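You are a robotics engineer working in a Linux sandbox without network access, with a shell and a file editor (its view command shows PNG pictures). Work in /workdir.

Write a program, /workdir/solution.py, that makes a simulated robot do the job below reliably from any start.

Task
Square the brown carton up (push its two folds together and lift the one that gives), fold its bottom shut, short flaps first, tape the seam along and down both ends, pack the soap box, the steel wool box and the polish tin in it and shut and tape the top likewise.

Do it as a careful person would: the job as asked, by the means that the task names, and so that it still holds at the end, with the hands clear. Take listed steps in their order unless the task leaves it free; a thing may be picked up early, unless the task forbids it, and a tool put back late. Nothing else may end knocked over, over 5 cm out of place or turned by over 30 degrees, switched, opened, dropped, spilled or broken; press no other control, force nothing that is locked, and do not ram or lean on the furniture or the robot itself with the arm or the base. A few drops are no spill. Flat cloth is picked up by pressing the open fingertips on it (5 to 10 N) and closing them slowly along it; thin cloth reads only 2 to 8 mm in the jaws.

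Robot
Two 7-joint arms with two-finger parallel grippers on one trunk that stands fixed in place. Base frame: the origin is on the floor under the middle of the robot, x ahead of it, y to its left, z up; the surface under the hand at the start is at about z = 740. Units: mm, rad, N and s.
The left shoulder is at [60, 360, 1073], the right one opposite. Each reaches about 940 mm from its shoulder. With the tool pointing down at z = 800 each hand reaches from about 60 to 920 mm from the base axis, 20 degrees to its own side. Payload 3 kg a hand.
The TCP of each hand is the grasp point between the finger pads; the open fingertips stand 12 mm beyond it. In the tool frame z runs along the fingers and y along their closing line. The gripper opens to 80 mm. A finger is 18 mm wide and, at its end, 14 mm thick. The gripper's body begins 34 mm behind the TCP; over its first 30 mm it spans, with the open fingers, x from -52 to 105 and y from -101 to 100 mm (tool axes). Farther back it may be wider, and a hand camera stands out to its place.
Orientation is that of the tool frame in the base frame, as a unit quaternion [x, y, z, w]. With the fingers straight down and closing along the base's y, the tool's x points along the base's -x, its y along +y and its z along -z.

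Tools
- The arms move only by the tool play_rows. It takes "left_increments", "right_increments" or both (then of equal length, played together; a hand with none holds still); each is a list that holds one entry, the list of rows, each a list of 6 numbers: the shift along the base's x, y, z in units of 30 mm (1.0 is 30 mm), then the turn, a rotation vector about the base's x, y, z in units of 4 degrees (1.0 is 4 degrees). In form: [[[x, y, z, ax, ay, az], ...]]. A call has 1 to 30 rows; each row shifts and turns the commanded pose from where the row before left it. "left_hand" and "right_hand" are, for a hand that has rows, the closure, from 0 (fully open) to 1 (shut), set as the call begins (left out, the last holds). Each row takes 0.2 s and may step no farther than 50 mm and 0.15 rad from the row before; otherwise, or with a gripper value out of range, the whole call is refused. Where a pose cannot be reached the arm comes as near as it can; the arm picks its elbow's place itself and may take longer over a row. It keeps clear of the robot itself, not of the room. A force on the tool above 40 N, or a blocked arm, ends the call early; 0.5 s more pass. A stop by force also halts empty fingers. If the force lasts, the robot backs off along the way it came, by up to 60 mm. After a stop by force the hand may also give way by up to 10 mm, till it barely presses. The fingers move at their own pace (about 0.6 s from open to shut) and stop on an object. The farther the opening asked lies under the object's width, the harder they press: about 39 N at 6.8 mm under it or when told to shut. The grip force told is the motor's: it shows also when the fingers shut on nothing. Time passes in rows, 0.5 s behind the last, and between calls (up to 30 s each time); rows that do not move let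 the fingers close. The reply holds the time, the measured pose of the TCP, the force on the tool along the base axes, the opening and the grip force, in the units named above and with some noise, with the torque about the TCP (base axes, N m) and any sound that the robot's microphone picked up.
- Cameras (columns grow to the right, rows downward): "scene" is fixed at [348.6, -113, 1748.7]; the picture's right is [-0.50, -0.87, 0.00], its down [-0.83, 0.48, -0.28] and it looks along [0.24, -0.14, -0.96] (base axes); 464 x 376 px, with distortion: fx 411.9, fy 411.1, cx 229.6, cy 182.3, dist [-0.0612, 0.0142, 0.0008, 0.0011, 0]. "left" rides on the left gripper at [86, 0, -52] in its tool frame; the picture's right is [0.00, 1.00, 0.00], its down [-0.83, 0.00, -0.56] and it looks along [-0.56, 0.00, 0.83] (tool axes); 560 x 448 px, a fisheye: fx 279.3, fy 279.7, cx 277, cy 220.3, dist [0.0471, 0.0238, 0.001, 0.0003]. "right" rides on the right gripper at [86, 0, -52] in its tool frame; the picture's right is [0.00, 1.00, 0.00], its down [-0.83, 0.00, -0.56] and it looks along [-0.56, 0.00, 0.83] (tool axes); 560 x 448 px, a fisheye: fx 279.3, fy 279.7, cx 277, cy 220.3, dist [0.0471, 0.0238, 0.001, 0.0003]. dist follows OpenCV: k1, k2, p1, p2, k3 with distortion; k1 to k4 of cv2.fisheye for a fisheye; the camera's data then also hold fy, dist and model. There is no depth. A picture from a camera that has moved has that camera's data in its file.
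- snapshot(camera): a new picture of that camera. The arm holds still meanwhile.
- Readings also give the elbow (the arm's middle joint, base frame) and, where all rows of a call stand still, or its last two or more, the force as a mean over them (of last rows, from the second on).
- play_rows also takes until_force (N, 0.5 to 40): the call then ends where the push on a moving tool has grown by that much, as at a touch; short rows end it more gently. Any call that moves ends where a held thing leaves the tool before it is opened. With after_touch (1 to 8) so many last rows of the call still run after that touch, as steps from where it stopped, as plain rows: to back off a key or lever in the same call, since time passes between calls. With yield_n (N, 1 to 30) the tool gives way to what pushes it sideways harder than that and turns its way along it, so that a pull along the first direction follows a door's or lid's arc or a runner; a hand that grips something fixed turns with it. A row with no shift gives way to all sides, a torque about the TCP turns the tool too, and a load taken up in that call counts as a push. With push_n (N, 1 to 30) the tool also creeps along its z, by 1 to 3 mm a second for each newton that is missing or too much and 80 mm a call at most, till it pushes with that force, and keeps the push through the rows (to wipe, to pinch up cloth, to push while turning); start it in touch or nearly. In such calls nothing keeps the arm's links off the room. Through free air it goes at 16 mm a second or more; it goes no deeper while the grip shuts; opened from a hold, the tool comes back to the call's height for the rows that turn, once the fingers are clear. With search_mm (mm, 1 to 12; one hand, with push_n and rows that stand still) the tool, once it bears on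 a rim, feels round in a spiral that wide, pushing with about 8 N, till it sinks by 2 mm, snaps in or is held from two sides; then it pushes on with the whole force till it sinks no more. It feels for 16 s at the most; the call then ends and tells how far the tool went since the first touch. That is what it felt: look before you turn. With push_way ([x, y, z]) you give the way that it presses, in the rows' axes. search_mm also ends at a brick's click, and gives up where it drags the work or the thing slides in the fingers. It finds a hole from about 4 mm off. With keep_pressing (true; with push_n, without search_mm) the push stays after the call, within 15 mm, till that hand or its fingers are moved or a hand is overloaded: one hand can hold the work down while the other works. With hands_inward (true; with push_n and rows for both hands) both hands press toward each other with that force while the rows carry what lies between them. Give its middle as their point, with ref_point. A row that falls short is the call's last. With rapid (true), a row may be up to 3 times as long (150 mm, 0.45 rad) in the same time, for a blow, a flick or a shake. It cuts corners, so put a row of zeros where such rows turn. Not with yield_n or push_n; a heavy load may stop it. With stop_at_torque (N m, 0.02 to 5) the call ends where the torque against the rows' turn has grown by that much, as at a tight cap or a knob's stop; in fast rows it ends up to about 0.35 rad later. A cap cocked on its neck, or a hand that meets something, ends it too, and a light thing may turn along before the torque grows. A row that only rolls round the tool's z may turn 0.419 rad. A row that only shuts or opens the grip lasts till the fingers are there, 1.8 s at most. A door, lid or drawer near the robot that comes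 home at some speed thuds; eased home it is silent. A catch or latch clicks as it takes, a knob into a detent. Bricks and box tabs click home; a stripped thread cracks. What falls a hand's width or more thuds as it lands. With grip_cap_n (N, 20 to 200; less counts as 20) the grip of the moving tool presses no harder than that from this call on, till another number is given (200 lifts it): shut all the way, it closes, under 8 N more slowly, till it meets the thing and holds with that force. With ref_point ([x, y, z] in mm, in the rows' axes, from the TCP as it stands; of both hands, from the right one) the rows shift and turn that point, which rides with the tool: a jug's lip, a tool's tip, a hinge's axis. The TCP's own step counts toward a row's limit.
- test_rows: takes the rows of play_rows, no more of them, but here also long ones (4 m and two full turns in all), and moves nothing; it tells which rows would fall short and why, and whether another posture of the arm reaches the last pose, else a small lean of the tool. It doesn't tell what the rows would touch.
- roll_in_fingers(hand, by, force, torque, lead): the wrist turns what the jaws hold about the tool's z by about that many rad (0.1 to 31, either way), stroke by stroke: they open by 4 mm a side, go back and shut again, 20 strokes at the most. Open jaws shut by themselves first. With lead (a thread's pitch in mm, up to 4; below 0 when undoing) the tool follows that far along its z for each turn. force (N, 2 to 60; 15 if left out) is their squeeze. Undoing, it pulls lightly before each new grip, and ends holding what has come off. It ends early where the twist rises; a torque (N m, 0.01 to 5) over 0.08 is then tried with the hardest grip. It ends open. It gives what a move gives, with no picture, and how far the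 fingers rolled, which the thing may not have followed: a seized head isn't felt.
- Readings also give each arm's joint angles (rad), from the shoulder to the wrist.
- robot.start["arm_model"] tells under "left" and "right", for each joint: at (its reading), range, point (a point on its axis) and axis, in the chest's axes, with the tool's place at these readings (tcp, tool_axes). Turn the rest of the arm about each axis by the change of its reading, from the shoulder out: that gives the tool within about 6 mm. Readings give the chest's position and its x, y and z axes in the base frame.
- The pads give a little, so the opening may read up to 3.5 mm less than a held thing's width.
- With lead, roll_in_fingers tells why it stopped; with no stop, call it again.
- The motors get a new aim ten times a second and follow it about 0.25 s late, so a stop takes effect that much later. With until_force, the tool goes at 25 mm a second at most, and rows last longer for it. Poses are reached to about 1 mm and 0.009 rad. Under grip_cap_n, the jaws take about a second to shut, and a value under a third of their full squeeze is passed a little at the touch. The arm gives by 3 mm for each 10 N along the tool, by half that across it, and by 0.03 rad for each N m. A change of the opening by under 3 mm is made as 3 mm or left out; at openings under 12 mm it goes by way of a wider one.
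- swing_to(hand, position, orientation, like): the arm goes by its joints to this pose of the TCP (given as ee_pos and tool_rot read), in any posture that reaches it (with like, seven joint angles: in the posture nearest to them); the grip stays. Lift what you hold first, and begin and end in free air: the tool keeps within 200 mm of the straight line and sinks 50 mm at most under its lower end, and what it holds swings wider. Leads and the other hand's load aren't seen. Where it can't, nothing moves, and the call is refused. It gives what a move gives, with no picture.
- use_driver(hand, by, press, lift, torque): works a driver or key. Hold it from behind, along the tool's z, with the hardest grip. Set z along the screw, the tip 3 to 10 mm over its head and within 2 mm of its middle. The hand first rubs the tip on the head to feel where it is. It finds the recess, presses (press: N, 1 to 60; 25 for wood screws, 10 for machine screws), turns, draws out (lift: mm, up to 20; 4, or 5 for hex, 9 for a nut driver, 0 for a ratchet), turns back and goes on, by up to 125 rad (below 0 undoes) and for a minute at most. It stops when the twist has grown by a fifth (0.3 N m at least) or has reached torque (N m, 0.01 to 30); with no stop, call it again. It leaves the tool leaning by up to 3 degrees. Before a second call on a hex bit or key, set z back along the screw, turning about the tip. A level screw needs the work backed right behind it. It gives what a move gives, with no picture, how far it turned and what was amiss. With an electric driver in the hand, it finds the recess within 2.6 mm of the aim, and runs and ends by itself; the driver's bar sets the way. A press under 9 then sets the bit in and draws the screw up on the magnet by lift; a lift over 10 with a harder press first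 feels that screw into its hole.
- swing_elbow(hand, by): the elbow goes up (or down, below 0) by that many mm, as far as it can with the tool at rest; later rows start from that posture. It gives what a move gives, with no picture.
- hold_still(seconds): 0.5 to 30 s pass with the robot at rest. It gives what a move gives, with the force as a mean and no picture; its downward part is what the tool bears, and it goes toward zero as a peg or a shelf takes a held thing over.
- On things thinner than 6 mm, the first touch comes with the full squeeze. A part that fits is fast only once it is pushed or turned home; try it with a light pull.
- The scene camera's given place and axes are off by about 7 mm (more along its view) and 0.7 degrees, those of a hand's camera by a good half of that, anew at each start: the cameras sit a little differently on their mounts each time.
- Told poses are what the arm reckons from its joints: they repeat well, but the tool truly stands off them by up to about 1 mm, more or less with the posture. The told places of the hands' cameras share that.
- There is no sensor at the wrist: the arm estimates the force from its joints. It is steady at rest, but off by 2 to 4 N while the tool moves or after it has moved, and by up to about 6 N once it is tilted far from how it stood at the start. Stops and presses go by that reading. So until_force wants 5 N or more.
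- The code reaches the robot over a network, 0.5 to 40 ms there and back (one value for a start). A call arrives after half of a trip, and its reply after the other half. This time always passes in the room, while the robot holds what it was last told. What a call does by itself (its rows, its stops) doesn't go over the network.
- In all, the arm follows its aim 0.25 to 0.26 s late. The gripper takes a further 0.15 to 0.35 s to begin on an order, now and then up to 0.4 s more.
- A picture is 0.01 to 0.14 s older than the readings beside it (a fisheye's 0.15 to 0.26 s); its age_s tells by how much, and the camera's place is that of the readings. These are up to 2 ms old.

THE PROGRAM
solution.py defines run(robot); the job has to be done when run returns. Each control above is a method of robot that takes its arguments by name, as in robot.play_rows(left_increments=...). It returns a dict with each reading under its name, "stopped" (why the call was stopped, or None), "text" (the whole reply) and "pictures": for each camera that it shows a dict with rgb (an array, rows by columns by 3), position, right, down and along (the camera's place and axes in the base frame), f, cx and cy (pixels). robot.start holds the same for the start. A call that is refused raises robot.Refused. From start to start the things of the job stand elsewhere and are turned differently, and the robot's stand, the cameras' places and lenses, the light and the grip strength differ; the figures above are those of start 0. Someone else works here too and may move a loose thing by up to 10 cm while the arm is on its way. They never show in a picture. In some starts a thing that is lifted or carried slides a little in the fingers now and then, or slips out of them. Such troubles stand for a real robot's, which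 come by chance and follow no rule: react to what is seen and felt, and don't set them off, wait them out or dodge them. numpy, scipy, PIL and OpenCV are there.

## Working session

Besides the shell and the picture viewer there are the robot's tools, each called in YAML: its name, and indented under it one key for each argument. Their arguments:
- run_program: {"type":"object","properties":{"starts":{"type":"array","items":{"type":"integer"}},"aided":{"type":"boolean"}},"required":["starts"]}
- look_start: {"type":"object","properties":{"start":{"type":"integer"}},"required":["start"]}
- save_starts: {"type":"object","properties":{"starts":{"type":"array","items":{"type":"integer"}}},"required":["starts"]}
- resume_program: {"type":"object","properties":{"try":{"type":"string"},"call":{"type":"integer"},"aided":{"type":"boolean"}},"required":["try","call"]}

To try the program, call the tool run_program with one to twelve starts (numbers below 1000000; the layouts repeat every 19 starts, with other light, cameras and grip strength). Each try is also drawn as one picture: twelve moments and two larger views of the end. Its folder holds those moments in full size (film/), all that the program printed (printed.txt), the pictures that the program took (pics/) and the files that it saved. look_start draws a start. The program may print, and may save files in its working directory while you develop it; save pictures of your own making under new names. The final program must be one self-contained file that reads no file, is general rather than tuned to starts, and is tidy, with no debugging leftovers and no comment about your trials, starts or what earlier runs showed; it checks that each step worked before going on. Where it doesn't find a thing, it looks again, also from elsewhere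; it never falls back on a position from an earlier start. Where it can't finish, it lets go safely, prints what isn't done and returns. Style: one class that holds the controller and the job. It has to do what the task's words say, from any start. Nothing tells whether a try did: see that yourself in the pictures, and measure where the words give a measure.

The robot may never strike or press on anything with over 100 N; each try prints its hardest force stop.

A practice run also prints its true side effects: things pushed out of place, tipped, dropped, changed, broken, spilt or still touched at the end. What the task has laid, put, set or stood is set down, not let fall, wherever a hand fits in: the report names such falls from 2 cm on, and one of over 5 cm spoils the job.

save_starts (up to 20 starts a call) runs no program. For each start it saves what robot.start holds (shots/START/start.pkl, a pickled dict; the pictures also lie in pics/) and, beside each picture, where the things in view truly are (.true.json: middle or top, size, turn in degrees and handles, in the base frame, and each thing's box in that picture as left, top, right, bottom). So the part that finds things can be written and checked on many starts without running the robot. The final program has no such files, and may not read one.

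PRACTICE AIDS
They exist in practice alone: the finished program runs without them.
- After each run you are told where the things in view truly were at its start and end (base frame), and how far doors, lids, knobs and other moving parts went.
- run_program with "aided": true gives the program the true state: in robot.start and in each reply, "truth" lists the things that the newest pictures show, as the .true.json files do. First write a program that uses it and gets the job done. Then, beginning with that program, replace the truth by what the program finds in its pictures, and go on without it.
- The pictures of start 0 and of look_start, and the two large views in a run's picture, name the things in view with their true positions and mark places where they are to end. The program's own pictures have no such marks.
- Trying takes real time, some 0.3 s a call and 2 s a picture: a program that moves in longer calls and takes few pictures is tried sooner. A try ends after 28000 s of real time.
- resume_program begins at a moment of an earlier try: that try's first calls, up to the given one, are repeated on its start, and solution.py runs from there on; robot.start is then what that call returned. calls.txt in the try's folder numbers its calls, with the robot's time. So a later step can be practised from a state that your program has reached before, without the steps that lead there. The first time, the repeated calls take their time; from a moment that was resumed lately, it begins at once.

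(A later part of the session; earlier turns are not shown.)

run_program:
  starts: [37,62,106,102]
  aided: true

```text
start 37: the program ran to its end; ended at 1085 s after 548 calls; force stops 0; side effects: none; picture: runs/080_start37/film.png
truly, at the start (base frame, mm): brown carton middle [421.0, -222.0, 742.0], turned -76.0 degrees; soap box middle [525.0, 120.0, 757.0], turned -98.0 degrees; brown carton inside top [378.0, -232.0, 818.0], turned -76.0 degrees; steel wool box middle [493.0, -12.0, 760.0], turned -25.0 degrees; polish tin middle [338.0, 95.0, 756.0], turned 177.0 degrees; brown carton back wall middle [457.0, -367.0, 751.0], turned to 178.0 degrees (shut 90.0, open 0.0); brown carton back bottom flap middle [370.0, -388.0, 751.0], turned to 0.0 degrees (shut 90.0, open 0.0); brown carton back top flap middle [543.0, -346.0, 751.0], turned to 0.0 degrees (shut 90.0, open 0.0); brown carton left wall middle [413.0, -187.0, 748.0], turned to 2.0 degrees (shut 90.0, open 0.0); brown carton front bottom flap middle [335.0, -243.0, 742.0], turned to 0.0 degrees (shut 90.0, open 0.0); brown carton front top flap middle [507.0, -201.0, 742.0], turned to 0.0 degrees (shut 90.0, open 0.0); brown carton left bottom flap middle [330.0, -208.0, 748.0], turned to 0.0 degrees (shut 90.0, open 0.0); brown carton left top flap middle [495.0, -167.0, 748.0], turned to 0.0 degrees (shut 90.0, open 0.0); red tape gun middle [524.0, -536.0, 769.0], turned 10.0 degrees
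truly, at the end (base frame, mm): brown carton middle [482.0, 106.0, 792.0], turned 20.0 degrees; brown carton front top flap middle [495.0, 70.0, 843.0], turned to 90.3 degrees (shut 90.0, open 0.0); brown carton right top flap middle [578.0, 58.0, 839.0], turned to 90.0 degrees (shut 90.0, open 0.0); brown carton left top flap middle [439.0, 9.0, 839.0], turned to 90.0 degrees (shut 90.0, open 0.0); brown carton back top flap middle [522.0, -2.0, 843.0], turned to 90.2 degrees (shut 90.0, open 0.0); brown carton back wall middle [535.0, -38.0, 792.0], turned to 90.6 degrees (shut 90.0, open 0.0); brown carton left wall middle [403.0, -4.0, 792.0], turned to 89.4 degrees (shut 90.0, open 0.0); red tape gun middle [530.0, -537.0, 769.0], turned 11.0 degrees
truly, parts that move: brown carton back wall turns from 90 (shut) to 0 (open) degrees: 178 at the start, 45 to 178 on the way, 90.6 at the end; brown carton back bottom flap turns from 90 (shut) to 0 (open) degrees: 0 at the start, 0 to 90.3 on the way, 90 at the end; brown carton back top flap turns from 90 (shut) to 0 (open) degrees: 0 at the start, -72.7 to 90.3 on the way, 90.2 at the end; brown carton left wall turns from 90 (shut) to 0 (open) degrees: 2 at the start, 2 to 135 on the way, 89.4 at the end; brown carton front bottom flap turns from 90 (shut) to 0 (open) degrees: 0 at the start, -1.9 to 90.3 on the way, 90 at the end; brown carton front top flap turns from 90 (shut) to 0 (open) degrees: 0 at the start, -73 to 90.3 on the way, 90.3 at the end; brown carton left bottom flap turns from 90 (shut) to 0 (open) degrees: 0 at the start, 0 to 141.8 on the way, 89.7 at the end; brown carton left top flap turns from 90 (shut) to 0 (open) degrees: 0 at the start, -4.6 to 132 on the way, 90 at the end

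start 62: the program ran to its end; ended at 1243 s after 657 calls; force stops 0; side effects: none; picture: runs/080_start62/film.png
truly, at the start (base frame, mm): brown carton middle [458.0, -188.0, 742.0], turned -66.0 degrees; soap box middle [558.0, 33.0, 757.0], turned -25.0 degrees; brown carton inside top [417.0, -206.0, 818.0], turned -66.0 degrees; steel wool box middle [405.0, 148.0, 760.0], turned 173.0 degrees; polish tin middle [668.0, 81.0, 756.0], turned -11.0 degrees; brown carton back wall middle [518.0, -325.0, 751.0], turned to 178.0 degrees (shut 90.0, open 0.0); brown carton back bottom flap middle [437.0, -361.0, 751.0], turned to 0.0 degrees (shut 90.0, open 0.0); red tape gun middle [574.0, -536.0, 769.0], turned 10.0 degrees; brown carton back top flap middle [600.0, -289.0, 751.0], turned to 0.0 degrees (shut 90.0, open 0.0); orange cloth middle [763.0, 230.0, 766.0], its own corners [[837.0, 193.0, 743.0], [753.0, 278.0, 743.0], [665.0, 285.0, 743.0], [762.0, 106.0, 743.0]], 28% lying open; brown carton front bottom flap middle [376.0, -224.0, 742.0], turned to 0.0 degrees (shut 90.0, open 0.0); brown carton left wall middle [444.0, -156.0, 748.0], turned to 2.0 degrees (shut 90.0, open 0.0); brown carton left bottom flap middle [366.0, -190.0, 748.0], turned to 0.0 degrees (shut 90.0, open 0.0); carton leaflet middle [781.0, -222.0, 873.0], turned -89.0 degrees; brown carton front top flap middle [539.0, -152.0, 742.0], turned to 0.0 degrees (shut 90.0, open 0.0); brown carton left top flap middle [521.0, -122.0, 748.0], turned to 0.0 degrees (shut 90.0, open 0.0)
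truly, at the end (base frame, mm): brown carton middle [481.0, 81.0, 792.0], turned 15.0 degrees; brown carton inside top [501.0, 7.0, 748.0], turned 15.0 degrees; red tape gun middle [574.0, -534.0, 769.0], turned 11.0 degrees; carton leaflet middle [781.0, -222.0, 873.0], turned -89.0 degrees; brown carton front top flap middle [491.0, 44.0, 843.0], turned to 90.3 degrees (shut 90.0, open 0.0)
truly, parts that move: brown carton back wall turns from 90 (shut) to 0 (open) degrees: 178 at the start, 45 to 178 on the way, 90.3 at the end; brown carton back bottom flap turns from 90 (shut) to 0 (open) degrees: 0 at the start, 0 to 90.3 on the way, 90 at the end; brown carton back top flap turns from 90 (shut) to 0 (open) degrees: 0 at the start, -72.9 to 90.3 on the way, 90.2 at the end; brown carton front bottom flap turns from 90 (shut) to 0 (open) degrees: 0 at the start, -1.9 to 90.3 on the way, 90 at the end; brown carton left wall turns from 90 (shut) to 0 (open) degrees: 2 at the start, 2 to 135 on the way, 89.7 at the end; brown carton left bottom flap turns from 90 (shut) to 0 (open) degrees: 0 at the start, 0 to 141.2 on the way, 89.7 at the end; brown carton front top flap turns from 90 (shut) to 0 (open) degrees: 0 at the start, -73.2 to 90.3 on the way, 90.3 at the end; brown carton left top flap turns from 90 (shut) to 0 (open) degrees: 0 at the start, -4.7 to 132.3 on the way, 90 at the end

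start 106: the program ran to its end; ended at 1075 s after 560 calls; force stops 0; side effects: none; picture: runs/080_start106/film.png
truly, at the start (base frame, mm): brown carton middle [660.0, -5.0, 742.0], turned -90.0 degrees; soap box middle [705.0, 173.0, 757.0], turned 142.0 degrees; brown carton inside top [615.0, -5.0, 818.0], turned -90.0 degrees; steel wool box middle [642.0, 293.0, 760.0], turned 139.0 degrees; polish tin middle [545.0, 182.0, 756.0], turned 101.0 degrees; brown carton back wall middle [660.0, -155.0, 751.0], turned to 178.0 degrees (shut 90.0, open 0.0); brown carton back top flap middle [749.0, -155.0, 751.0], turned to 0.0 degrees (shut 90.0, open 0.0); brown carton back bottom flap middle [571.0, -155.0, 751.0], turned to 0.0 degrees (shut 90.0, open 0.0); brown carton front top flap middle [749.0, -5.0, 742.0], turned to 0.0 degrees (shut 90.0, open 0.0); brown carton left wall middle [660.0, 30.0, 748.0], turned to 2.0 degrees (shut 90.0, open 0.0); brown carton front bottom flap middle [571.0, -5.0, 742.0], turned to 0.0 degrees (shut 90.0, open 0.0); brown carton left bottom flap middle [575.0, 30.0, 748.0], turned to 0.0 degrees (shut 90.0, open 0.0); brown carton left top flap middle [745.0, 30.0, 748.0], turned to 0.0 degrees (shut 90.0, open 0.0); red tape gun middle [724.0, -386.0, 769.0], turned 10.0 degrees; carton leaflet middle [989.0, -80.0, 873.0], turned -90.0 degrees
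truly, at the end (base frame, mm): brown carton middle [551.0, 79.0, 792.0], turned 19.0 degrees; brown carton front top flap middle [564.0, 42.0, 843.0], turned to 90.3 degrees (shut 90.0, open 0.0); brown carton back top flap middle [589.0, -30.0, 843.0], turned to 90.2 degrees (shut 90.0, open 0.0); brown carton left top flap middle [507.0, -18.0, 839.0], turned to 90.0 degrees (shut 90.0, open 0.0); brown carton back wall middle [602.0, -67.0, 792.0], turned to 90.4 degrees (shut 90.0, open 0.0); brown carton left wall middle [471.0, -30.0, 792.0], turned to 89.6 degrees (shut 90.0, open 0.0); brown carton right top flap middle [646.0, 30.0, 839.0], turned to 90.0 degrees (shut 90.0, open 0.0); red tape gun middle [730.0, -384.0, 769.0], turned 11.0 degrees
truly, parts that move: brown carton back wall turns from 90 (shut) to 0 (open) degrees: 178 at the start, 45 to 178 on the way, 90.4 at the end; brown carton back top flap turns from 90 (shut) to 0 (open) degrees: 0 at the start, -73.3 to 90.3 on the way, 90.2 at the end; brown carton back bottom flap turns from 90 (shut) to 0 (open) degrees: 0 at the start, 0 to 90.3 on the way, 90 at the end; brown carton front top flap turns from 90 (shut) to 0 (open) degrees: 0 at the start, -73.3 to 90.3 on the way, 90.3 at the end; brown carton left wall turns from 90 (shut) to 0 (open) degrees: 2 at the start, 2 to 135 on the way, 89.6 at the end; brown carton front bottom flap turns from 90 (shut) to 0 (open) degrees: 0 at the start, -2 to 90.3 on the way, 90 at the end; brown carton left bottom flap turns from 90 (shut) to 0 (open) degrees: 0 at the start, 0 to 146.8 on the way, 89.7 at the end; brown carton left top flap turns from 90 (shut) to 0 (open) degrees: 0 at the start, -5.2 to 129 on the way, 90 at the end

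start 102: the program ran to its end; ended at 1122 s after 579 calls; force stops 0; side effects: none; picture: runs/080_start102/film.png
truly, at the start (base frame, mm): brown carton middle [596.0, -46.0, 742.0], turned -65.0 degrees; soap box middle [791.0, 126.0, 757.0], turned 63.0 degrees; brown carton inside top [556.0, -64.0, 818.0], turned -65.0 degrees; steel wool box middle [671.0, 261.0, 760.0], turned -85.0 degrees; polish tin middle [499.0, 141.0, 756.0], turned 133.0 degrees; brown carton front bottom flap middle [516.0, -83.0, 742.0], turned to 0.0 degrees (shut 90.0, open 0.0); brown carton left bottom flap middle [504.0, -49.0, 748.0], turned to 0.0 degrees (shut 90.0, open 0.0); brown carton back bottom flap middle [578.0, -219.0, 751.0], turned to 0.0 degrees (shut 90.0, open 0.0); brown carton left wall middle [581.0, -14.0, 748.0], turned to 2.0 degrees (shut 90.0, open 0.0); brown carton back wall middle [659.0, -182.0, 751.0], turned to 178.0 degrees (shut 90.0, open 0.0); brown carton left top flap middle [659.0, 22.0, 748.0], turned to 0.0 degrees (shut 90.0, open 0.0); brown carton front top flap middle [677.0, -8.0, 742.0], turned to 0.0 degrees (shut 90.0, open 0.0); brown carton back top flap middle [740.0, -144.0, 751.0], turned to 0.0 degrees (shut 90.0, open 0.0); red tape gun middle [674.0, -386.0, 769.0], turned 10.0 degrees
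truly, at the end (base frame, mm): brown carton middle [508.0, 78.0, 792.0], turned 16.0 degrees; brown carton back top flap middle [542.0, -32.0, 843.0], turned to 90.2 degrees (shut 90.0, open 0.0); brown carton left top flap middle [459.0, -16.0, 839.0], turned to 90.0 degrees (shut 90.0, open 0.0); brown carton back wall middle [552.0, -69.0, 792.0], turned to 90.5 degrees (shut 90.0, open 0.0); brown carton left wall middle [423.0, -27.0, 792.0], turned to 89.5 degrees (shut 90.0, open 0.0); red tape gun middle [682.0, -384.0, 769.0], turned 11.0 degrees; brown carton front top flap middle [519.0, 42.0, 843.0], turned to 90.3 degrees (shut 90.0, open 0.0)
truly, parts that move: brown carton front bottom flap turns from 90 (shut) to 0 (open) degrees: 0 at the start, -1.9 to 90.3 on the way, 90 at the end; brown carton left bottom flap turns from 90 (shut) to 0 (open) degrees: 0 at the start, 0 to 142.3 on the way, 89.7 at the end; brown carton back bottom flap turns from 90 (shut) to 0 (open) degrees: 0 at the start, 0 to 90.3 on the way, 90 at the end; brown carton left wall turns from 90 (shut) to 0 (open) degrees: 2 at the start, 2 to 135 on the way, 89.5 at the end; brown carton back wall turns from 90 (shut) to 0 (open) degrees: 178 at the start, 45 to 178 on the way, 90.5 at the end; brown carton left top flap turns from 90 (shut) to 0 (open) degrees: 0 at the start, -4.6 to 131.6 on the way, 90 at the end; brown carton front top flap turns from 90 (shut) to 0 (open) degrees: 0 at the start, -72.5 to 90.3 on the way, 90.3 at the end; brown carton back top flap turns from 90 (shut) to 0 (open) degrees: 0 at the start, -72.5 to 90.3 on the way, 90.2 at the end
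```

```bash
cd /workdir && ./chk 080 135 30; cat parts; cat mk.sh; ls; wc -l dev/*.py
```

```text
# runs/080_start102
   gun DROP bottom up row 13 [ 590. -161.  898.]
TROUBLE dropped, width 0
   gun [ 431.  -269.5  767.2] [92. 39.  1.] true [564.0, -193.0, 769.0] [[485.0, -245.0, 769.0]] 23.0 0
   gun DROP bottom up row 9 [ 593. -131.  923.]
TROUBLE dropped, width 24
   gun RECOVERED
   gun DROP upright row 15 [ 593. -204.  898.]
TROUBLE dropped, width 0
   gun [ 419.6 -259.6  761.2] [96. 28.  6.] true [564.0, -202.0, 769.0] [[479.0, -244.0, 769.0]] 16.0 0
   gun DROP upright row 15 [ 595. -201.  898.]
TROUBLE dropped, width 0
   gun [ 461.8 -268.7  762.9] [95. 30.  3.] true [604.0, -206.0, 769.0] [[520.0, -251.0, 769.0]] 18.0 0
   gun RECOVERED
   gun DROP upright row 10 [ 595. -153.  898.]
TROUBLE dropped, width 22
   gun RECOVERED
== step 99 DONE t=1122
# runs/080_start106
   gun DROP bottom up row 15 [ 636. -182.  898.]
TROUBLE dropped, width 22
   gun DROP bottom up row 21 [ 641. -211.  898.]
TROUBLE dropped, width 0
   gun [ 476.3 -287.9  769.6] [97. 26. -0.] true [621.0, -232.0, 769.0] [[535.0, -273.0, 769.0]] 15.0 0
   gun RECOVERED
   gun DROP upright row 13 [ 644. -179.  898.]
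TROUBLE dropped, width 0
   gun [ 476.7 -261.   771.6] [94. 34. -1.] true [616.0, -193.0, 769.0] [[533.0, -240.0, 769.0]] 19.0 0
   gun DROP upright row 7 [ 645. -128.  920.]
TROUBLE dropped, width 23
   gun RECOVERED
   gun DROP upright row 10 [ 646. -149.  898.]
TROUBLE dropped, width 22
   gun RECOVERED
== step 99 DONE t=1075
# runs/080_start37
   gun DROP bottom up row 9 [ 467. -156.  943.]
TROUBLE dropped, width 24
   gun DROP bottom up row 17 [ 446. -211.  898.]
TROUBLE dropped, width 0
   gun [ 280.7 -256.3  767. ] [99. 16.  2.] true [430.0, -214.0, 769.0] [[341.0, -245.0, 769.0]] 9.0 0
   gun RECOVERED
   gun DROP upright row 16 [ 443. -217.  898.]
TROUBLE dropped, width 22
   gun DROP upright row 16 [ 458. -210.  898.]
TROUBLE dropped, width 25
   gun RECOVERED
   gun DROP upright row 10 [ 470. -150.  898.]
TROUBLE dropped, width 25
   gun RECOVERED
== step 99 DONE t=1085
# runs/080_start62
TROUBLE the steel wool box is not in the fingers
   gun DROP bottom up row 13 [ 490. -168.  898.]
TROUBLE dropped, width 22
   gun DROP bottom up row 16 [ 474. -133.  898.]
TROUBLE dropped, width 0
   gun [ 307.8 -235.9  772.1] [98. 17. -2.] true [457.0, -189.0, 769.0] [[369.0, -223.0, 769.0]] 10.0 0
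   gun [ 373.5 -261.1  763.4] [ 99. -10.   3.] true [526.0, -260.0, 769.0] [[431.0, -267.0, 769.0]] -6.0 0
   gun RECOVERED
   gun DROP upright row 15 [ 493. -211.  898.]
TROUBLE dropped, width 0
   gun [ 318.  -212.6  777.3] [100.   8.  -4.] true [468.0, -183.0, 769.0] [[376.0, -207.0, 769.0]] 4.0 0
   gun [ 376.3 -241.8  768.2] [ 96. -26.   0.] true [526.0, -263.0, 769.0] [[431.0, -257.0, 769.0]] -14.0 0
   gun DROP upright row 18 [ 492. -238.  898.]
TROUBLE dropped, width 0
   gun [ 341.  -357.8  762.8] [87. 50.  3.] true [465.0, -268.0, 769.0] [[394.0, -330.0, 769.0]] 30.0 0
   gun RECOVERED
   gun DROP upright row 19 [ 491. -246.  898.]
TROUBLE dropped, width 0
   gun [ 322.6 -336.8  766.5] [96. 28.  1.] true [464.0, -273.0, 769.0] [[381.0, -320.0, 769.0]] 19.0 0
   gun RECOVERED
== step 99 DONE t=1243
a_head b_motion c_see d_job
#!/bin/bash
cd /workdir; rm -f solution.py; for f in "$@"; do cat dev/$f.py >> solution.py; done; python3 -m py_compile solution.py
__pycache__
cam.py
chk
cs.py
dev
dv.py
ed.py
ev.py
g.py
gf.py
gl.py
gw.py
ikcmp.py
jl.py
kin.py
lay.py
legs.py
lg
ll
ll.py
ls.py
m1.py
m2.py
mk.sh
mm.py
mock.py
off.py
offp.py
old
parts
pc.py
pics
pk.py
pq.py
pt.py
pv.py
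pw.py
rol.py
rs
runs
sc2.py
scan.py
sd.py
sf.py
shots
sl.py
solution.py
start0
sv.py
t.py
t1.py
t10.py
t11.py
t12.py
t13.py
t14.py
t15.py
t16.py
t17.py
t18.py
t19.py
t2.py
t20.py
t21.py
t22.py
t23.py
t24.py
t25.py
t3.py
t4.py
t5.py
t6.py
t7.py
t8.py
t9.py
tab.py
tg.py
tg2.py
tg3.py
tl.py
tr.py
v
  140 dev/a_head.py
   96 dev/b_motion.py
  385 dev/c_see.py
  688 dev/d_job.py
    7 dev/e1.py
   21 dev/e2.py
    7 dev/e3.py
   13 dev/e4.py
   34 dev/e5.py
   37 dev/e5_handover.py
   40 dev/e6.py
   86 dev/lib0.py
  112 dev/y_dev.py
    4 dev/z_final.py
    8 dev/z_run.py
 1678 total
```

```bash
cd /workdir && cp -r dev old/dev_080 && ./mk.sh $(cat parts) z_final && cp solution.py old/solution_081.py && sed -n 1,640p solution.py
```

```text
"""Sets up a flat carton, tapes its bottom, packs three goods in it and tapes its top.

Lengths are in mm and angles in degrees. A pose is a pair (position, rotation matrix) in the base
frame. On the carton, `along` is the way of its long walls and `across` points to the left of that.
"""
import itertools
from collections import namedtuple
from contextlib import suppress

import cv2
import numpy as np
from scipy.optimize import least_squares, minimize
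from scipy.spatial.transform import Rotation


def unit(v):
    return np.asarray(v, float) / np.linalg.norm(v)


def sin(deg):
    return np.sin(np.radians(deg))


def cos(deg):
    return np.cos(np.radians(deg))


def wrap(deg, period=360.0):
    return (deg + period / 2) % period - period / 2


def heading(deg):
    return np.array([cos(deg), sin(deg), 0.0])


def bearing(v):
    return np.degrees(np.arctan2(v[..., 1], v[..., 0]))


def turn(axis, deg):
    return Rotation.from_rotvec(unit(axis) * np.radians(deg)).as_matrix()


def ring(radius, height=0.0):
    return np.array([radius * heading(deg) + height * Z for deg in range(0, 360, 10)])


def corners(half, height):
    return np.array(list(itertools.product((-1, 1), repeat=3))) * half + height * Z


def area(points):
    return cv2.contourArea(cv2.convexHull(points[:, :2].astype(np.float32)))


def crossing(lines):
    """The point nearest to all these lines, each given by two of its points."""
    squares = [np.eye(3) - np.outer(unit(b - a), unit(b - a)) for a, b in lines]
    return np.linalg.solve(sum(squares), sum(square @ a for square, (a, _) in zip(squares, lines)))


def lattice(xs, ys, z):
    return np.stack(np.meshgrid(xs, ys, [z], indexing='ij'), -1)[:, :, 0].astype(float)


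def tool(z, x):
    """The tool's rotation with the fingers along z and the camera on the side of x."""
    z = unit(z)
    x = unit(x - z * np.dot(x, z))
    return np.column_stack([x, np.cross(z, x), z])


def placed(point, rot, offset=(0, 0, 0)):
    """The pose that brings the fingertips' middle, or the tool's point at `offset` from it, to `point`."""
    return point - rot @ (TIP * Z + offset), rot


def shifted(pose, by):
    return pose[0] + by, pose[1]


X, Y, Z = np.eye(3)
TABLE = 740.0
TRIES = 4

# The robot: the side of each hand, how far the fingertips stand beyond the TCP, the left shoulder, the best
# angles of the middle joints, and the place and turn of the carton at which both arms get all round it.
HANDS = {'left': 1, 'right': -1}
TIP = 12.0
DOWN = tool(-Z, -X)
SHOULDER, ELBOW_UP = np.array([60.0, 360.0, 1073.0]), (-17, 0, 140, 0, 56)
HANDY_SPOT, HANDY_YAW = np.array([512.0, 10.0, TABLE]), 15.0
LEAN = 25.0

# The carton: half its inner length and width, its board, the heights of its walls and flaps.
HALF_L, HALF_W, BOARD = 110.0, 75.0, 3.5
LONG_WALL, SHORT_WALL, FLAP = 101.0, 94.0, 76.0
HALF_TUBE = LONG_WALL / 2 + FLAP
STANCES = {'lying': turn(X, 90), 'bottom up': np.eye(3), 'on end': turn(Y, 90), 'upright': np.eye(3)}

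# Its walls are `skew` off square; `flaps` are the bends of the far, near, left and right flap in work.
Carton = namedtuple('Carton', 'centre yaw stance skew flaps')
FLAT, OPEN, SHUT = 88.0, (0, 0, 0, 0), (90, 90, 90, 90)
SET = 0.585  # the share of a bend that a flap keeps

# The tape gun lying on its side, from under the middle of its roll; x runs from handle to nose.
GUN_PARTS = 'tape roll', 'gun handle'
GUN_HANDLE = np.array([-126.5, -24.0, 29.0])
GUN_GRIP = np.array([-72.5, -24.5, 29.0])
GUN_NOSE = np.array([114.0, -24.5, 0.0])
ROLLER_IN_HAND = DOWN.T @ ([103.5, -58.0, 28.0] - GUN_GRIP)
HANDLE, HANDLE_ON_EDGE, ROLLER, TAIL_TO_ROLL = 22.0, 32.0, 12.0, 190.0
GUN_READY = 20, 45, 76, -140  # where it is turned upright beside the carton: along, up, slope, across

GOODS = {'soap box': (90.0, 50.0, 34.0), 'steel wool box': (100.0, 52.0, 40.0), 'polish tin': (56.0, 56.0, 32.0)}

# Colours as seen against the table: hue, its tolerance, least and greatest saturation.
BROWN, BROWN_OR_TAPE, TAPE = (-53, 14, 0.24, 0.55), (-56, 18, 0.2, 1.1), (-62, 11, 0.2, 3)
YELLOW, BLUE, RED = (-82, 10, 0.6, 3), (132, 30, 0.3, 3), (-9, 17, 0.5, 3)
GREY, METAL = (0, 181, -1, 0.14), (0, 181, -1, 0.28)

# What is found by its colour: the colour, and points that span the part which has it.
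LOOKS = {
    'flat carton': (BROWN, corners((HALF_L + HALF_W, HALF_TUBE, 5), 6)),
    'soap box': (YELLOW, corners((45, 25, 17), 17)),
    'steel wool box': (BLUE, corners((50, 26, 20), 20)),
    'polish tin': (RED, ring(25, 32)),
    'tape roll': (RED, ring(38, 53)),
    'gun handle': (RED, corners((65, 9, 12), 29)),
}

BORDER = np.array([(1, 0, 1), (0, 0, 1), (-1, 0, 1), (-1, 0, 0), (-1, 0, -1), (0, 0, -1), (1, 0, -1), (1, 0, 0)])
ACROSS = np.arange(-14, 15)
FAIR_MATCH, CLEAR_MATCH = 1.2, 1.45


class Trouble(Exception):
    """A step did not work."""


class Packer:
    """The controller and the job."""

    def __init__(self, robot):
        self.robot = robot
        self.readings = dict(robot.start)
        self.aim = {hand: self.pose(hand) for hand in HANDS}
        self.mounts = {camera: np.zeros(6) for camera in (*HANDS, 'scene')}
        self.spot = self.flat_spot = HANDY_SPOT
        self.edge = self.rightmost = self.carton = self.gun_home = None
        self.places = {}
        self.aside = {}
        self.held = {}
        self.packed = set()
        self.heard = ''
        self.knocks = 0

    # ---------------------------------------------------------------- moving

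    def pose(self, hand):
        return (np.array(self.readings[hand + '_ee_pos'], float),
                Rotation.from_quat(self.readings[hand + '_tool_rot']).as_matrix())

    def width(self, hand):
        return self.readings[hand + '_width']

    def call(self, control, aim, **arguments):
        """Runs a control that should bring the hands to `aim`."""
        try:
            self.readings.update(control(**arguments))
        except self.robot.Refused as refusal:
            raise Trouble(refusal) from None
        self.heard += self.readings.pop('heard', '')
        if self.readings['stopped'] or 'out of reach' in self.readings['text']:
            self.aim = {hand: self.pose(hand) for hand in HANDS}
            self.knocks += any(words in self.readings['text'] for words in ('passed its limit', 'blocked'))
            raise Trouble(self.readings['stopped'] or 'a pose was out of reach')
        self.aim.update(aim)

    def play(self, path, grip=None, guard=None):
        """Plays one station a row. Both hands always get rows, so that a resting one keeps its push."""
        for first in range(0, len(path), 30):
            stations = [self.aim, *path[first:first + 30]]
            arguments = {hand + '_hand': float(np.clip(1 - width / 80, 0, 1)) for hand, width in (grip or {}).items()}
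            if guard:
                arguments['until_force'] = guard
            for hand in HANDS:
                poses = [station[hand] for station in stations]
                arguments[hand + '_increments'] = [[
                    np.r_[(p1 - p0) / 30, Rotation.from_matrix(r1 @ r0.T).as_rotvec(degrees=True) / 4].tolist()
                    for (p0, r0), (p1, r1) in zip(poses, poses[1:])]]
            self.call(self.robot.play_rows, stations[-1], **arguments)

    def move(self, *stations, step=45, twist=8.0, rest=1, grip=None, guard=None):
        """Goes through stations ({hand: pose}) at `step` mm and `twist` degrees a row at most.

        `grip` gives new openings. With `guard` it goes slowly, and a touch of that many N is a Trouble.
        """
        path, now = [], dict(self.aim)
        for station in stations:
            legs = {hand: (p - now[hand][0], Rotation.from_matrix(r @ now[hand][1].T).as_rotvec())
                    for hand, (p, r) in {**now, **station}.items()}
            rows = int(max(max(np.linalg.norm(d) / step, np.degrees(np.linalg.norm(w)) / twist)
                           for d, w in legs.values())) + 1
            path += [{hand: (now[hand][0] + d * t, Rotation.from_rotvec(w * t).as_matrix() @ now[hand][1])
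                      for hand, (d, w) in legs.items()} for t in np.arange(1, rows + 1) / rows]
            now.update(station)
        self.play(path + [now] * rest, grip, guard)

    def by(self, **shifts):
        """The station that lies at these shifts from the hands' present aims."""
        return {hand: shifted(self.aim[hand], shift) for hand, shift in shifts.items()}

    def grip(self, hand, width):
        self.move(rest=5, grip={hand: width})

    def wait(self, seconds):
        self.move(rest=5 * seconds)

    def swing(self, hand, pose):
        """Brings the arm to a pose in its elbow-up posture, from which it drifts while it works."""
        position, rot = pose
        inward = bearing((position - SHOULDER * [1, HANDS[hand], 1]) * [1, -HANDS[hand], 1])
        like = np.radians([inward, *ELBOW_UP, wrap(inward + HANDS[hand] * bearing(-rot[:, 0]) + 45) - 45])
        self.call(self.robot.swing_to, {hand: pose}, hand=hand, position=position.tolist(),
                  orientation=Rotation.from_matrix(rot).as_quat().tolist(), like=like.tolist())

    def lookout(self, hand, height, aside=140, inward=40, ahead=-85):
        """A pose from which this hand's camera looks down on the work from the robot's side."""
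        return self.spot + [ahead, aside * HANDS[hand], height], turn(Z, -inward * HANDS[hand]) @ DOWN

    def stand_by(self, height, hands=HANDS, **view):
        self.move({hand: self.lookout(hand, height, **view) for hand in hands}, grip={hand: 80 for hand in hands})
        for hand in hands:
            self.swing(hand, self.aim[hand])

    # ---------------------------------------------------------------- pictures

    def look(self, *cameras):
        """Takes pictures, by default with both hands."""
        return [self.develop(camera, self.robot.snapshot(camera=camera)['pictures'][camera])
                for camera in cameras or HANDS]

    def develop(self, camera, picture):
        """Adds the tint (log red/green, log blue/green, log brightness, less the table's) and the hands as boxes."""
        logs = np.log(cv2.GaussianBlur(np.asarray(picture['rgb'], np.float32), (0, 0), 0.8) + 12)
        tint = np.dstack([logs[..., 0] - logs[..., 1], logs[..., 2] - logs[..., 1], logs.mean(2)])
        pixels = tint[:300:4, 40:-40:4].reshape(-1, 3)
        pixels = pixels[pixels[:, 2] > np.percentile(pixels[:, 2], 80) - 0.7]
        table = np.array([0.02, -0.08, 0.0])
        for reach in (0.22, 0.14, 0.08, 0.06):
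            alike = np.linalg.norm(pixels[:, :2] - table[:2], axis=1) < reach
            if alike.sum() > 50:
                table = np.median(pixels[alike], 0)
        hands = []
        for hand in HANDS:
            p, rot = self.pose(hand)
            finger = self.width(hand) / 2 + 16
            for centre, half in (((0, 0, -70), (33, 105, 38)), ((0, 0, -200), (52, 52, 92)),
                                 ((0, finger, -11), (13, 19, 26)), ((0, -finger, -11), (13, 19, 26))):
                hands.append((p + rot @ centre, rot, np.array(half)))
        return {**picture, 'camera': camera, 'tint': (tint - table).astype(np.float32), 'hands': hands}

    def eye(self, picture, mounts=None):
        """The camera's pose, corrected for how it sits on its mount."""
        mount = (mounts or self.mounts)[picture['camera']]
        axes = np.column_stack([picture['right'], picture['down'], picture['along']])
        return picture['position'] + axes @ mount[:3], axes @ cv2.Rodrigues(np.radians(mount[3:]))[0]

    def project(self, picture, points, mounts=None):
        position, axes = self.eye(picture, mounts)
        x, y, z = np.moveaxis((points - position) @ axes, -1, 0)
        k = picture['dist']
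        if picture['model'] == 'fisheye':
            radius = np.hypot(x, y) + 1e-9
            angle = np.arctan2(radius, z)
            scale = angle * np.polyval([*k[3::-1], 1], np.minimum(angle, 1.3) ** 2) / radius
        else:
            z = np.maximum(z, 1)
            scale = np.polyval([k[1], k[0], 1], np.minimum((x * x + y * y) / z ** 2, 1)) / z
        return np.stack([picture['f'] * scale * x + picture['cx'], picture['fy'] * scale * y + picture['cy']], -1)

    def visible(self, picture, points, boxes=()):
        """Tells which points lie in the picture with no hand and no box (centre, axes, half size) before them."""
        position = self.eye(picture)[0]
        size = np.array(picture['tint'].shape[1::-1])
        off = self.project(picture, points) - size / 2
        seen = (np.abs(off) < size / 2 - 4).all(-1) & (np.linalg.norm(off, axis=-1) < 0.56 * size[0])
        short = 1 - 0.5 / np.linalg.norm(points - position, axis=-1)
        for centre, axes, half in [*boxes, *picture['hands']]:
            start, way = (position - centre) @ axes, (points - position) @ axes + 1e-9
            cuts = np.array([(-half - start) / way, (half - start) / way])
            enters, leaves = cuts.min(0).max(-1), cuts.max(0).min(-1)
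            seen &= (enters > leaves) | (enters > short) | (leaves < 0)
        return seen

    @staticmethod
    def sample(picture, pixels):
        return cv2.remap(picture['tint'], pixels.astype(np.float32), None, cv2.INTER_LINEAR)

    def tint_at(self, picture, points):
        return self.sample(picture, self.project(picture, points))

    @staticmethod
    def coloured(tint, colour):
        hue, tolerance, least, most = colour
        saturation = np.hypot(tint[..., 0], tint[..., 1])
        return (np.abs(wrap(bearing(tint) - hue)) < tolerance) & (saturation > least) & (saturation < most)

    # ---------------------------------------------------------------- finding things

    def patches(self, picture, plane, colour, least_width, paler=1):
        """The outlines of a colour's patches, as they seem to lie in a level plane."""
        cell = plane[1, 0, 0] - plane[0, 0, 0]
        mask = self.coloured(self.tint_at(picture, plane) * paler, colour).astype(np.uint8)
        for operation, width in ((cv2.MORPH_CLOSE, 9), (cv2.MORPH_OPEN, least_width)):
            mask = cv2.morphologyEx(mask, operation, cv2.getStructuringElement(cv2.MORPH_ELLIPSE, (int(width / cell) | 1,) * 2))
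        return [plane[patch[:, 0, 1], patch[:, 0, 0]] for patch in cv2.findContours(mask, cv2.RETR_EXTERNAL, cv2.CHAIN_APPROX_SIMPLE)[0]]

    def sight(self, name, pictures, around=(600, 0, TABLE), reach=(400, 800)):
        """Fits a thing's outline to each patch of its colour. Returns the best (place, yaw), if one fits."""
        colour, shape = LOOKS[name]
        cell = max(reach) / 260
        top = around[2] + shape[:, 2].max()
        plane = lattice(*[np.arange(mid - half, mid + half, cell) for mid, half in zip(around, reach)], top)
        ways = ring(1).T
        size = area(shape) ** 0.5
        best, least = None, 3 + size / 20 + np.ptp(shape[:, 2]) / 10
        for picture, paler in itertools.product(pictures, (1, 0.72)):
            position = self.eye(picture)[0]
< truncated lines 331-390 >
...ure, found), paler in itertools.product(zip(pictures, sticks), (1, 1.6)):
            for patch in self.patches(picture, plane, RED, 12, paler):
                middle, sides, angle = cv2.minAreaRect(patch[:, :2].astype(np.float32))
                if max(sides) > max(90, 1.7 * min(sides)):
                    half = (max(sides) / 2 - 3) * heading(angle + 90 * np.argmax(sides))
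                    rays = [(self.eye(picture)[0], [*middle, TABLE] + end * half) for end in (-1, 1)]
                    found += [rays, rays[::-1]]
        for two_views in itertools.combinations(sticks, 2):
            for pair in itertools.product(*two_views):
                tail, neck = (crossing(rays) for rays in zip(*pair))
                if 90 < np.linalg.norm(neck - tail) < 160:
                    handles.append((tail, neck))
        if not handles:
            raise Trouble('the tape gun is nowhere to be seen')
        boards = self.boards(self.carton._replace(flaps=SHUT))

        def resting(tail, neck):
            """Unless the handle lies on the carton, the roll is on the table."""
            middle = (tail + neck) / 2
            roll_heights = np.array([TABLE + 29, middle[2] if middle[2] > TABLE + self.rim else TABLE + 56])
            rise = np.clip(unit(neck - tail)[2], *(roll_heights - middle[2]) / (TAIL_TO_ROLL - 65))
            way = unit(heading(bearing(neck - tail)) * max(1 - rise ** 2, 0.1) ** 0.5 + rise * Z)
            return middle - 65 * way, way

        def shows(points, colour):
            return np.mean([self.coloured(self.tint_at(picture, points), colour) & self.visible(picture, points, boards)
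                            for picture in pictures])

        def likeness(handle):
            tail, way = resting(*handle)
            roll = np.array([tail + TAIL_TO_ROLL * way + ring(radius) for radius in range(10, 70, 10)])
            return 2 * shows(np.linspace(*handle, 12)[None], RED) + (shows(roll, RED) + shows(roll, TAPE)) * np.mean(roll[..., 0] > self.edge)

        return resting(*self.fit_handle(close_ups, boards, *max(handles, key=likeness)))

    def fit_handle(self, pictures, boards, tail, neck):
        """Shifts the handle's ends till the pictures are red within it and not around it."""
        def sleeves(ends, *radii):
            rings = np.hstack([[ring(radius, k)[::2] for k in np.linspace(-50 - radius, 62, 20)] for radius in radii])
            return (ends[:3] + ends[3:]) / 2 + rings @ tool(ends[3:] - ends[:3], Z).T

        def misfit(ends):
            points = sleeves(ends, 9, 14, 24)
            return sum(self.coloured(1.2 * self.tint_at(picture, points), RED)[seen].sum(0) @ np.repeat([-1, -1, 1.5], 18)
                       for picture, seen in zip(pictures, in_view))

        best = np.r_[tail, neck]
        for reach in (25, -25, 12):
            in_view = [self.visible(picture, sleeves(best, 14), boards).all(1) for picture in pictures]
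            simplex = best + reach * np.eye(7, 6)
            best = minimize(misfit, best, method='Nelder-Mead', options={'initial_simplex': simplex, 'xatol': 1, 'fatol': 4}).x
        return best[:3], best[3:]

    def survey(self):
        """Finds the things and the table's free part, and chooses where to work and where the goods wait."""
        self.stand_by(350, aside=170, inward=0, ahead=-60)
        pictures = self.look()
        self.move({'left': self.lookout('left', 350, 380, 0, -40), 'right': self.lookout('right', 350, 310, 0, -40)})
        pictures += self.look(*HANDS, 'scene')
        self.places = {name: found for name in LOOKS if (found := self.sight(name, pictures))}
        for name in ('tape roll', 'gun handle', *GOODS):
            if name not in self.places:
                self.find(name, 'left' if name in GOODS else 'right')
        self.rightmost = self.places['gun handle'][0][1] - 25  # beyond the gun there is a wall

        cells = lattice(np.arange(250, 850, 4), np.arange(-150, 750, 4), TABLE)
        seen, taken = np.zeros((2, *cells.shape[:2]), bool)
        for picture in pictures[0], pictures[2]:
            tint, visible = self.tint_at(picture, cells), self.visible(picture, cells)
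            seen |= visible
            taken |= visible & ~(self.coloured(cv2.blur(tint, (3, 3)), GREY) & (tint[..., 2] > -0.9))
        count, labels = cv2.connectedComponents((seen & ~taken).astype(np.uint8), connectivity=4)
        if count < 2:
            raise Trouble('the table is not to be seen')
        free = labels == np.bincount(labels[labels > 0]).argmax()
        self.edge = np.percentile(cells[free.argmax(0), 0, 0][free.any(0)], 20)
        self.spot = np.maximum(HANDY_SPOT, (self.edge + HALF_L) * X)
        self.flat_spot = np.maximum(self.spot - HALF_W * Y, [self.edge + HALF_TUBE + 28, self.places['tape roll'][0][1] + 375, 0])

        room = cv2.distanceTransform(np.pad(free, 1).astype(np.uint8), cv2.DIST_L2, 5)[1:-1, 1:-1] * 4
        spots = cells[(room > 68) & (cells[..., 0] > 435) & (cells[..., 1] > self.flat_spot[1] + 415)]
        chosen = []
        for _ in GOODS:
            if not len(spots):
                raise Trouble('there is no room to put the goods aside')
            chosen.append(spots[np.argmin(spots @ [0.3, 1, 0])])
            spots = spots[np.linalg.norm(spots - chosen[-1], axis=1) > 120]
        self.aside = min((dict(zip(GOODS, order)) for order in itertools.permutations(chosen)),
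                         key=lambda aside: sum(np.square(aside[name] - self.places[name][0]).sum() for name in GOODS))

    # ---------------------------------------------------------------- measuring the carton

    @staticmethod
    def boards(carton):
        """The carton as boxes: the wall, the flap in work and the other flap of each side."""
        parts = []
        for k, angle in enumerate(carton.flaps):
            middle, out, half, height = ((HALF_L * X, heading(-carton.skew), HALF_W, SHORT_WALL) if k < 2 else
                                         (HALF_W * heading(90 - carton.skew), Y, HALF_L, LONG_WALL))
            middle, out = (-1) ** k * (middle + out * BOARD / 2), (-1) ** k * out
            hinge = np.array([-out[1], out[0], 0])
            parts.append((middle, [hinge, out, Z], (half, BOARD / 2, height / 2)))
            for up, bend in ((Z, angle), (-Z, 90 if carton.stance == 'upright' else 0)):
                way, normal = up * cos(bend) - out * sin(bend), up * sin(bend) + out * cos(bend)
                parts.append((middle + (up * height + way * FLAP) / 2, [hinge, normal, way], (half - 3, BOARD / 2, FLAP / 2)))
        frame = turn(Z, carton.yaw) @ STANCES[carton.stance]
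        boxes = [(frame @ centre, frame @ np.transpose(axes), np.array(half)) for centre, axes, half in parts]
        lowest = min(centre[2] - np.abs(axes[2]) @ half for centre, axes, half in boxes)
        return [(carton.centre + centre - lowest * Z, axes, half) for centre, axes, half in boxes]

    def silhouettes(self, pictures, carton):
        """Draws the carton as each picture would show it, at half size."""
        outlines = np.array([centre + BORDER * half @ axes.T for centre, axes, half in self.boards(carton)])
        masks = np.zeros((len(pictures), *pictures[0]['tint'][::2, ::2, 0].shape), np.uint8)
        for picture, mask in zip(pictures, masks):
            for outline in (self.project(picture, outlines) * 8).astype(np.int32):
                cv2.fillPoly(mask, [outline], 1, shift=4)
        return masks

    def edges(self, pictures, models, only=range(12)):
        """Follows the visible edges of the first model (carton, cameras' mounts).

        Returns for points on them how strong an edge the pictures show at ACROSS pixels from there,
        and by how many pixels that way the same points lie in the other models.
        """
        boxes = self.boards(models[0][0])
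        board, local = [], []
        for k, (axis, other), side, face in itertools.product(only, ((X, Z), (Z, X)), (-1, 1), (-Y, Y)):
            half = boxes[k][2]
            for place in np.linspace(-1, 1, int(half @ axis / 5))[1:-1]:
                point = (place * axis + side * other) * half
                board.append(k)
                local.append([point + face * half, point + face * half + axis, point + 6 * side * other])

        def points(boards):
            centres, axes = (np.array([box[i] for box in boards])[board] for i in (0, 1))
            return centres + np.einsum('nij,nkj->kni', axes, local)

        here, onward, beyond = points(boxes)
        others = [(points(self.boards(carton))[0], mounts) for carton, mounts in models]
        joined = np.any([(np.abs((beyond - centre) @ axes) < half).all(1) for centre, axes, half in boxes], 0)
        strengths, shifts = [np.zeros((1, len(ACROSS)))], [np.zeros((1, len(models)))]
        for picture in pictures:
            seen = self.visible(picture, here, boxes) & ~joined
            if seen.any():
                pixels, further = self.project(picture, np.array([here[seen], onward[seen]]), models[0][1])
                normal = (further - pixels)[:, ::-1] * [1, -1] / np.linalg.norm(further - pixels, axis=1)[:, None]
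                before, after = (self.sample(picture, pixels[:, None] + (ACROSS[:, None] + d) * normal[:, None])
                                 for d in (-0.7, 0.7))
                contrast = np.square((after - before) * [20, 20, 10]).sum(2)
                strengths.append(contrast / (contrast + 1))
                shifts.append(np.transpose([((self.project(picture, there[seen], mounts) - pixels) * normal).sum(1)
                                            for there, mounts in others]))
        return np.vstack(strengths), np.vstack(shifts)[:, 1:]

    def fit(self, pictures, model, guess, spread):
        """Finds the numbers with which the model's edges lie on the pictures'. `spread` is how unsure each guess is."""
        numbers = np.array(guess, float)
        prior = np.diag(3 / np.square(spread))
        for widths in ((5, 3), (2, 1.5)):
            strength, shift = self.edges(pictures, [model(numbers + nudge) for nudge in [0, *np.eye(len(guess)) / 10]])
            slope, change = shift * 10, np.zeros(len(guess))
            for width in np.repeat(widths, 25):
                weight = strength * np.exp(-0.5 * ((ACROSS - (slope @ change)[:, None]) / width) ** 2)
                change = np.linalg.solve((slope.T * weight.sum(1)) @ slope + prior,
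                                         slope.T @ (weight @ ACROSS) + prior @ (guess - numbers))
            numbers += change
        return numbers

    def support(self, pictures, carton, only=range(12)):
        """How clearly the pictures show these boards' edges."""
        strength, _ = self.edges(pictures, [(carton, None)], only)
        return (strength[:, np.abs(ACROSS) < 2].mean(1) - strength.mean(1)).sum() / (len(strength) + 20)

    def measure(self, pictures, expected):
        """Fits the carton's silhouette, each open flap and then all edges. Returns it and how well it matches."""
        card = np.array([self.coloured(picture['tint'][::2, ::2], BROWN_OR_TAPE) for picture in pictures]) - 0.5
        loose = (2, 3, 0, 1) if expected.stance != 'lying' and min(expected.flaps) < 89 else ()

        def shaped(x, y, yaw, skew, *flaps):
            return Carton(np.array([x, y, TABLE]), expected.yaw + wrap(yaw - expected.yaw, 180), expected.stance, skew, flaps)

        def mismatch(place):
            return -card[self.silhouettes(pictures, shaped(*place, *expected.flaps)) > 0].sum()

        def refined(place):
            numbers = np.r_[place, expected.flaps]
            for flaps in ((), loose, loose):
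                for k in flaps:
                    numbers[4 + k] = max(range(-66, 106, 3), key=lambda angle: 0.03 * (abs(angle - expected.flaps[k]) < 8)
                                         + self.support(pictures, shaped(*numbers[:4 + k], angle, *numbers[5 + k:]), [3 * k + 1]))
                numbers = self.fit(pictures, lambda tried: (shaped(*tried), None), numbers, [6, 6, 3, 3] + [6 if flaps else 0.05] * 4)
            carton = shaped(*numbers)
            masks = self.silhouettes(pictures, carton)
            around = np.array([cv2.dilate(mask, np.ones((13, 13))) - mask for mask in masks])
            return carton, ((card * masks).sum() / (masks.sum() + 1) - (card * around).sum() / (around.sum() + 1)
                            + 2 * self.support(pictures, carton))

        simplex = np.vstack([np.zeros(4), np.diag([40, 40, 15, -8])]) + [*expected.centre[:2], expected.yaw, expected.skew]
        found = refined(simplex[0])
        for twist in (0, -45, 35):
            if found[1] < CLEAR_MATCH:
                search = minimize(mismatch, simplex[0], method='Nelder-Mead',
                                  options={'initial_simplex': simplex + [0, 0, twist, 0], 'xatol': 0.7, 'fatol': 20})
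                found = max(found, refined(search.x), key=lambda fitted: fitted[1])
        return found

    def locate(self, **changes):
        """Checks that the carton has changed in these ways, and measures it."""
        expected = self.carton._replace(**changes)
        carton, match = self.measure(self.look(), expected)
        if match < FAIR_MATCH:
            self.stand_by(400, aside=240, inward=30)
            carton, match = self.measure(self.look(), expected)
        if match < FAIR_MATCH:
            raise Trouble(f'the carton is not seen {expected.stance}')
        self.carton = carton

    def calibrate(self):
        """Learns how the cameras sit on the hands: however these turn, the flat carton must show in one place."""
        def model(numbers):
            carton = self.carton._replace(centre=np.r_[numbers[:2], TABLE], yaw=numbers[2], skew=numbers[3])
            return carton, {**self.mounts, 'left': numbers[4:10], 'right': numbers[10:]}

        pictures = []
        for aside, inward, ahead in ((150, -15, -85), (150, 90, 0), (140, 40, -85)):
            self.move({hand: shifted(self.lookout(hand, 260, aside, inward, ahead), self.carton.centre - self.spot)
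                       for hand in HANDS})
            pictures += self.look()
        guess = np.r_[self.carton.centre[:2], self.carton.yaw, FLAT, np.zeros(12)]
        self.carton, self.mounts = model(self.fit(pictures, model, guess, [8, 8, 3, 1] + [4, 4, 5, 0.4, 0.4, 0.4] * 2))

    @property
    def along(self):
        return heading(self.carton.yaw)

    @property
    def across(self):
        return heading(self.carton.yaw + 90)

    @property
    def rim(self):
        """The height of the creases of the long flaps in work."""
        return LONG_WALL + (BOARD / 2 if self.carton.stance == 'upright' else FLAP)

    def at(self, along, across, up):
        return self.carton.centre + along * self.along + across * self.across + up * Z

    def is_at(self, spot, yaw, tolerance):
        return np.linalg.norm(self.carton.centre - spot) < tolerance and abs(self.carton.yaw - yaw) < tolerance / 3
```

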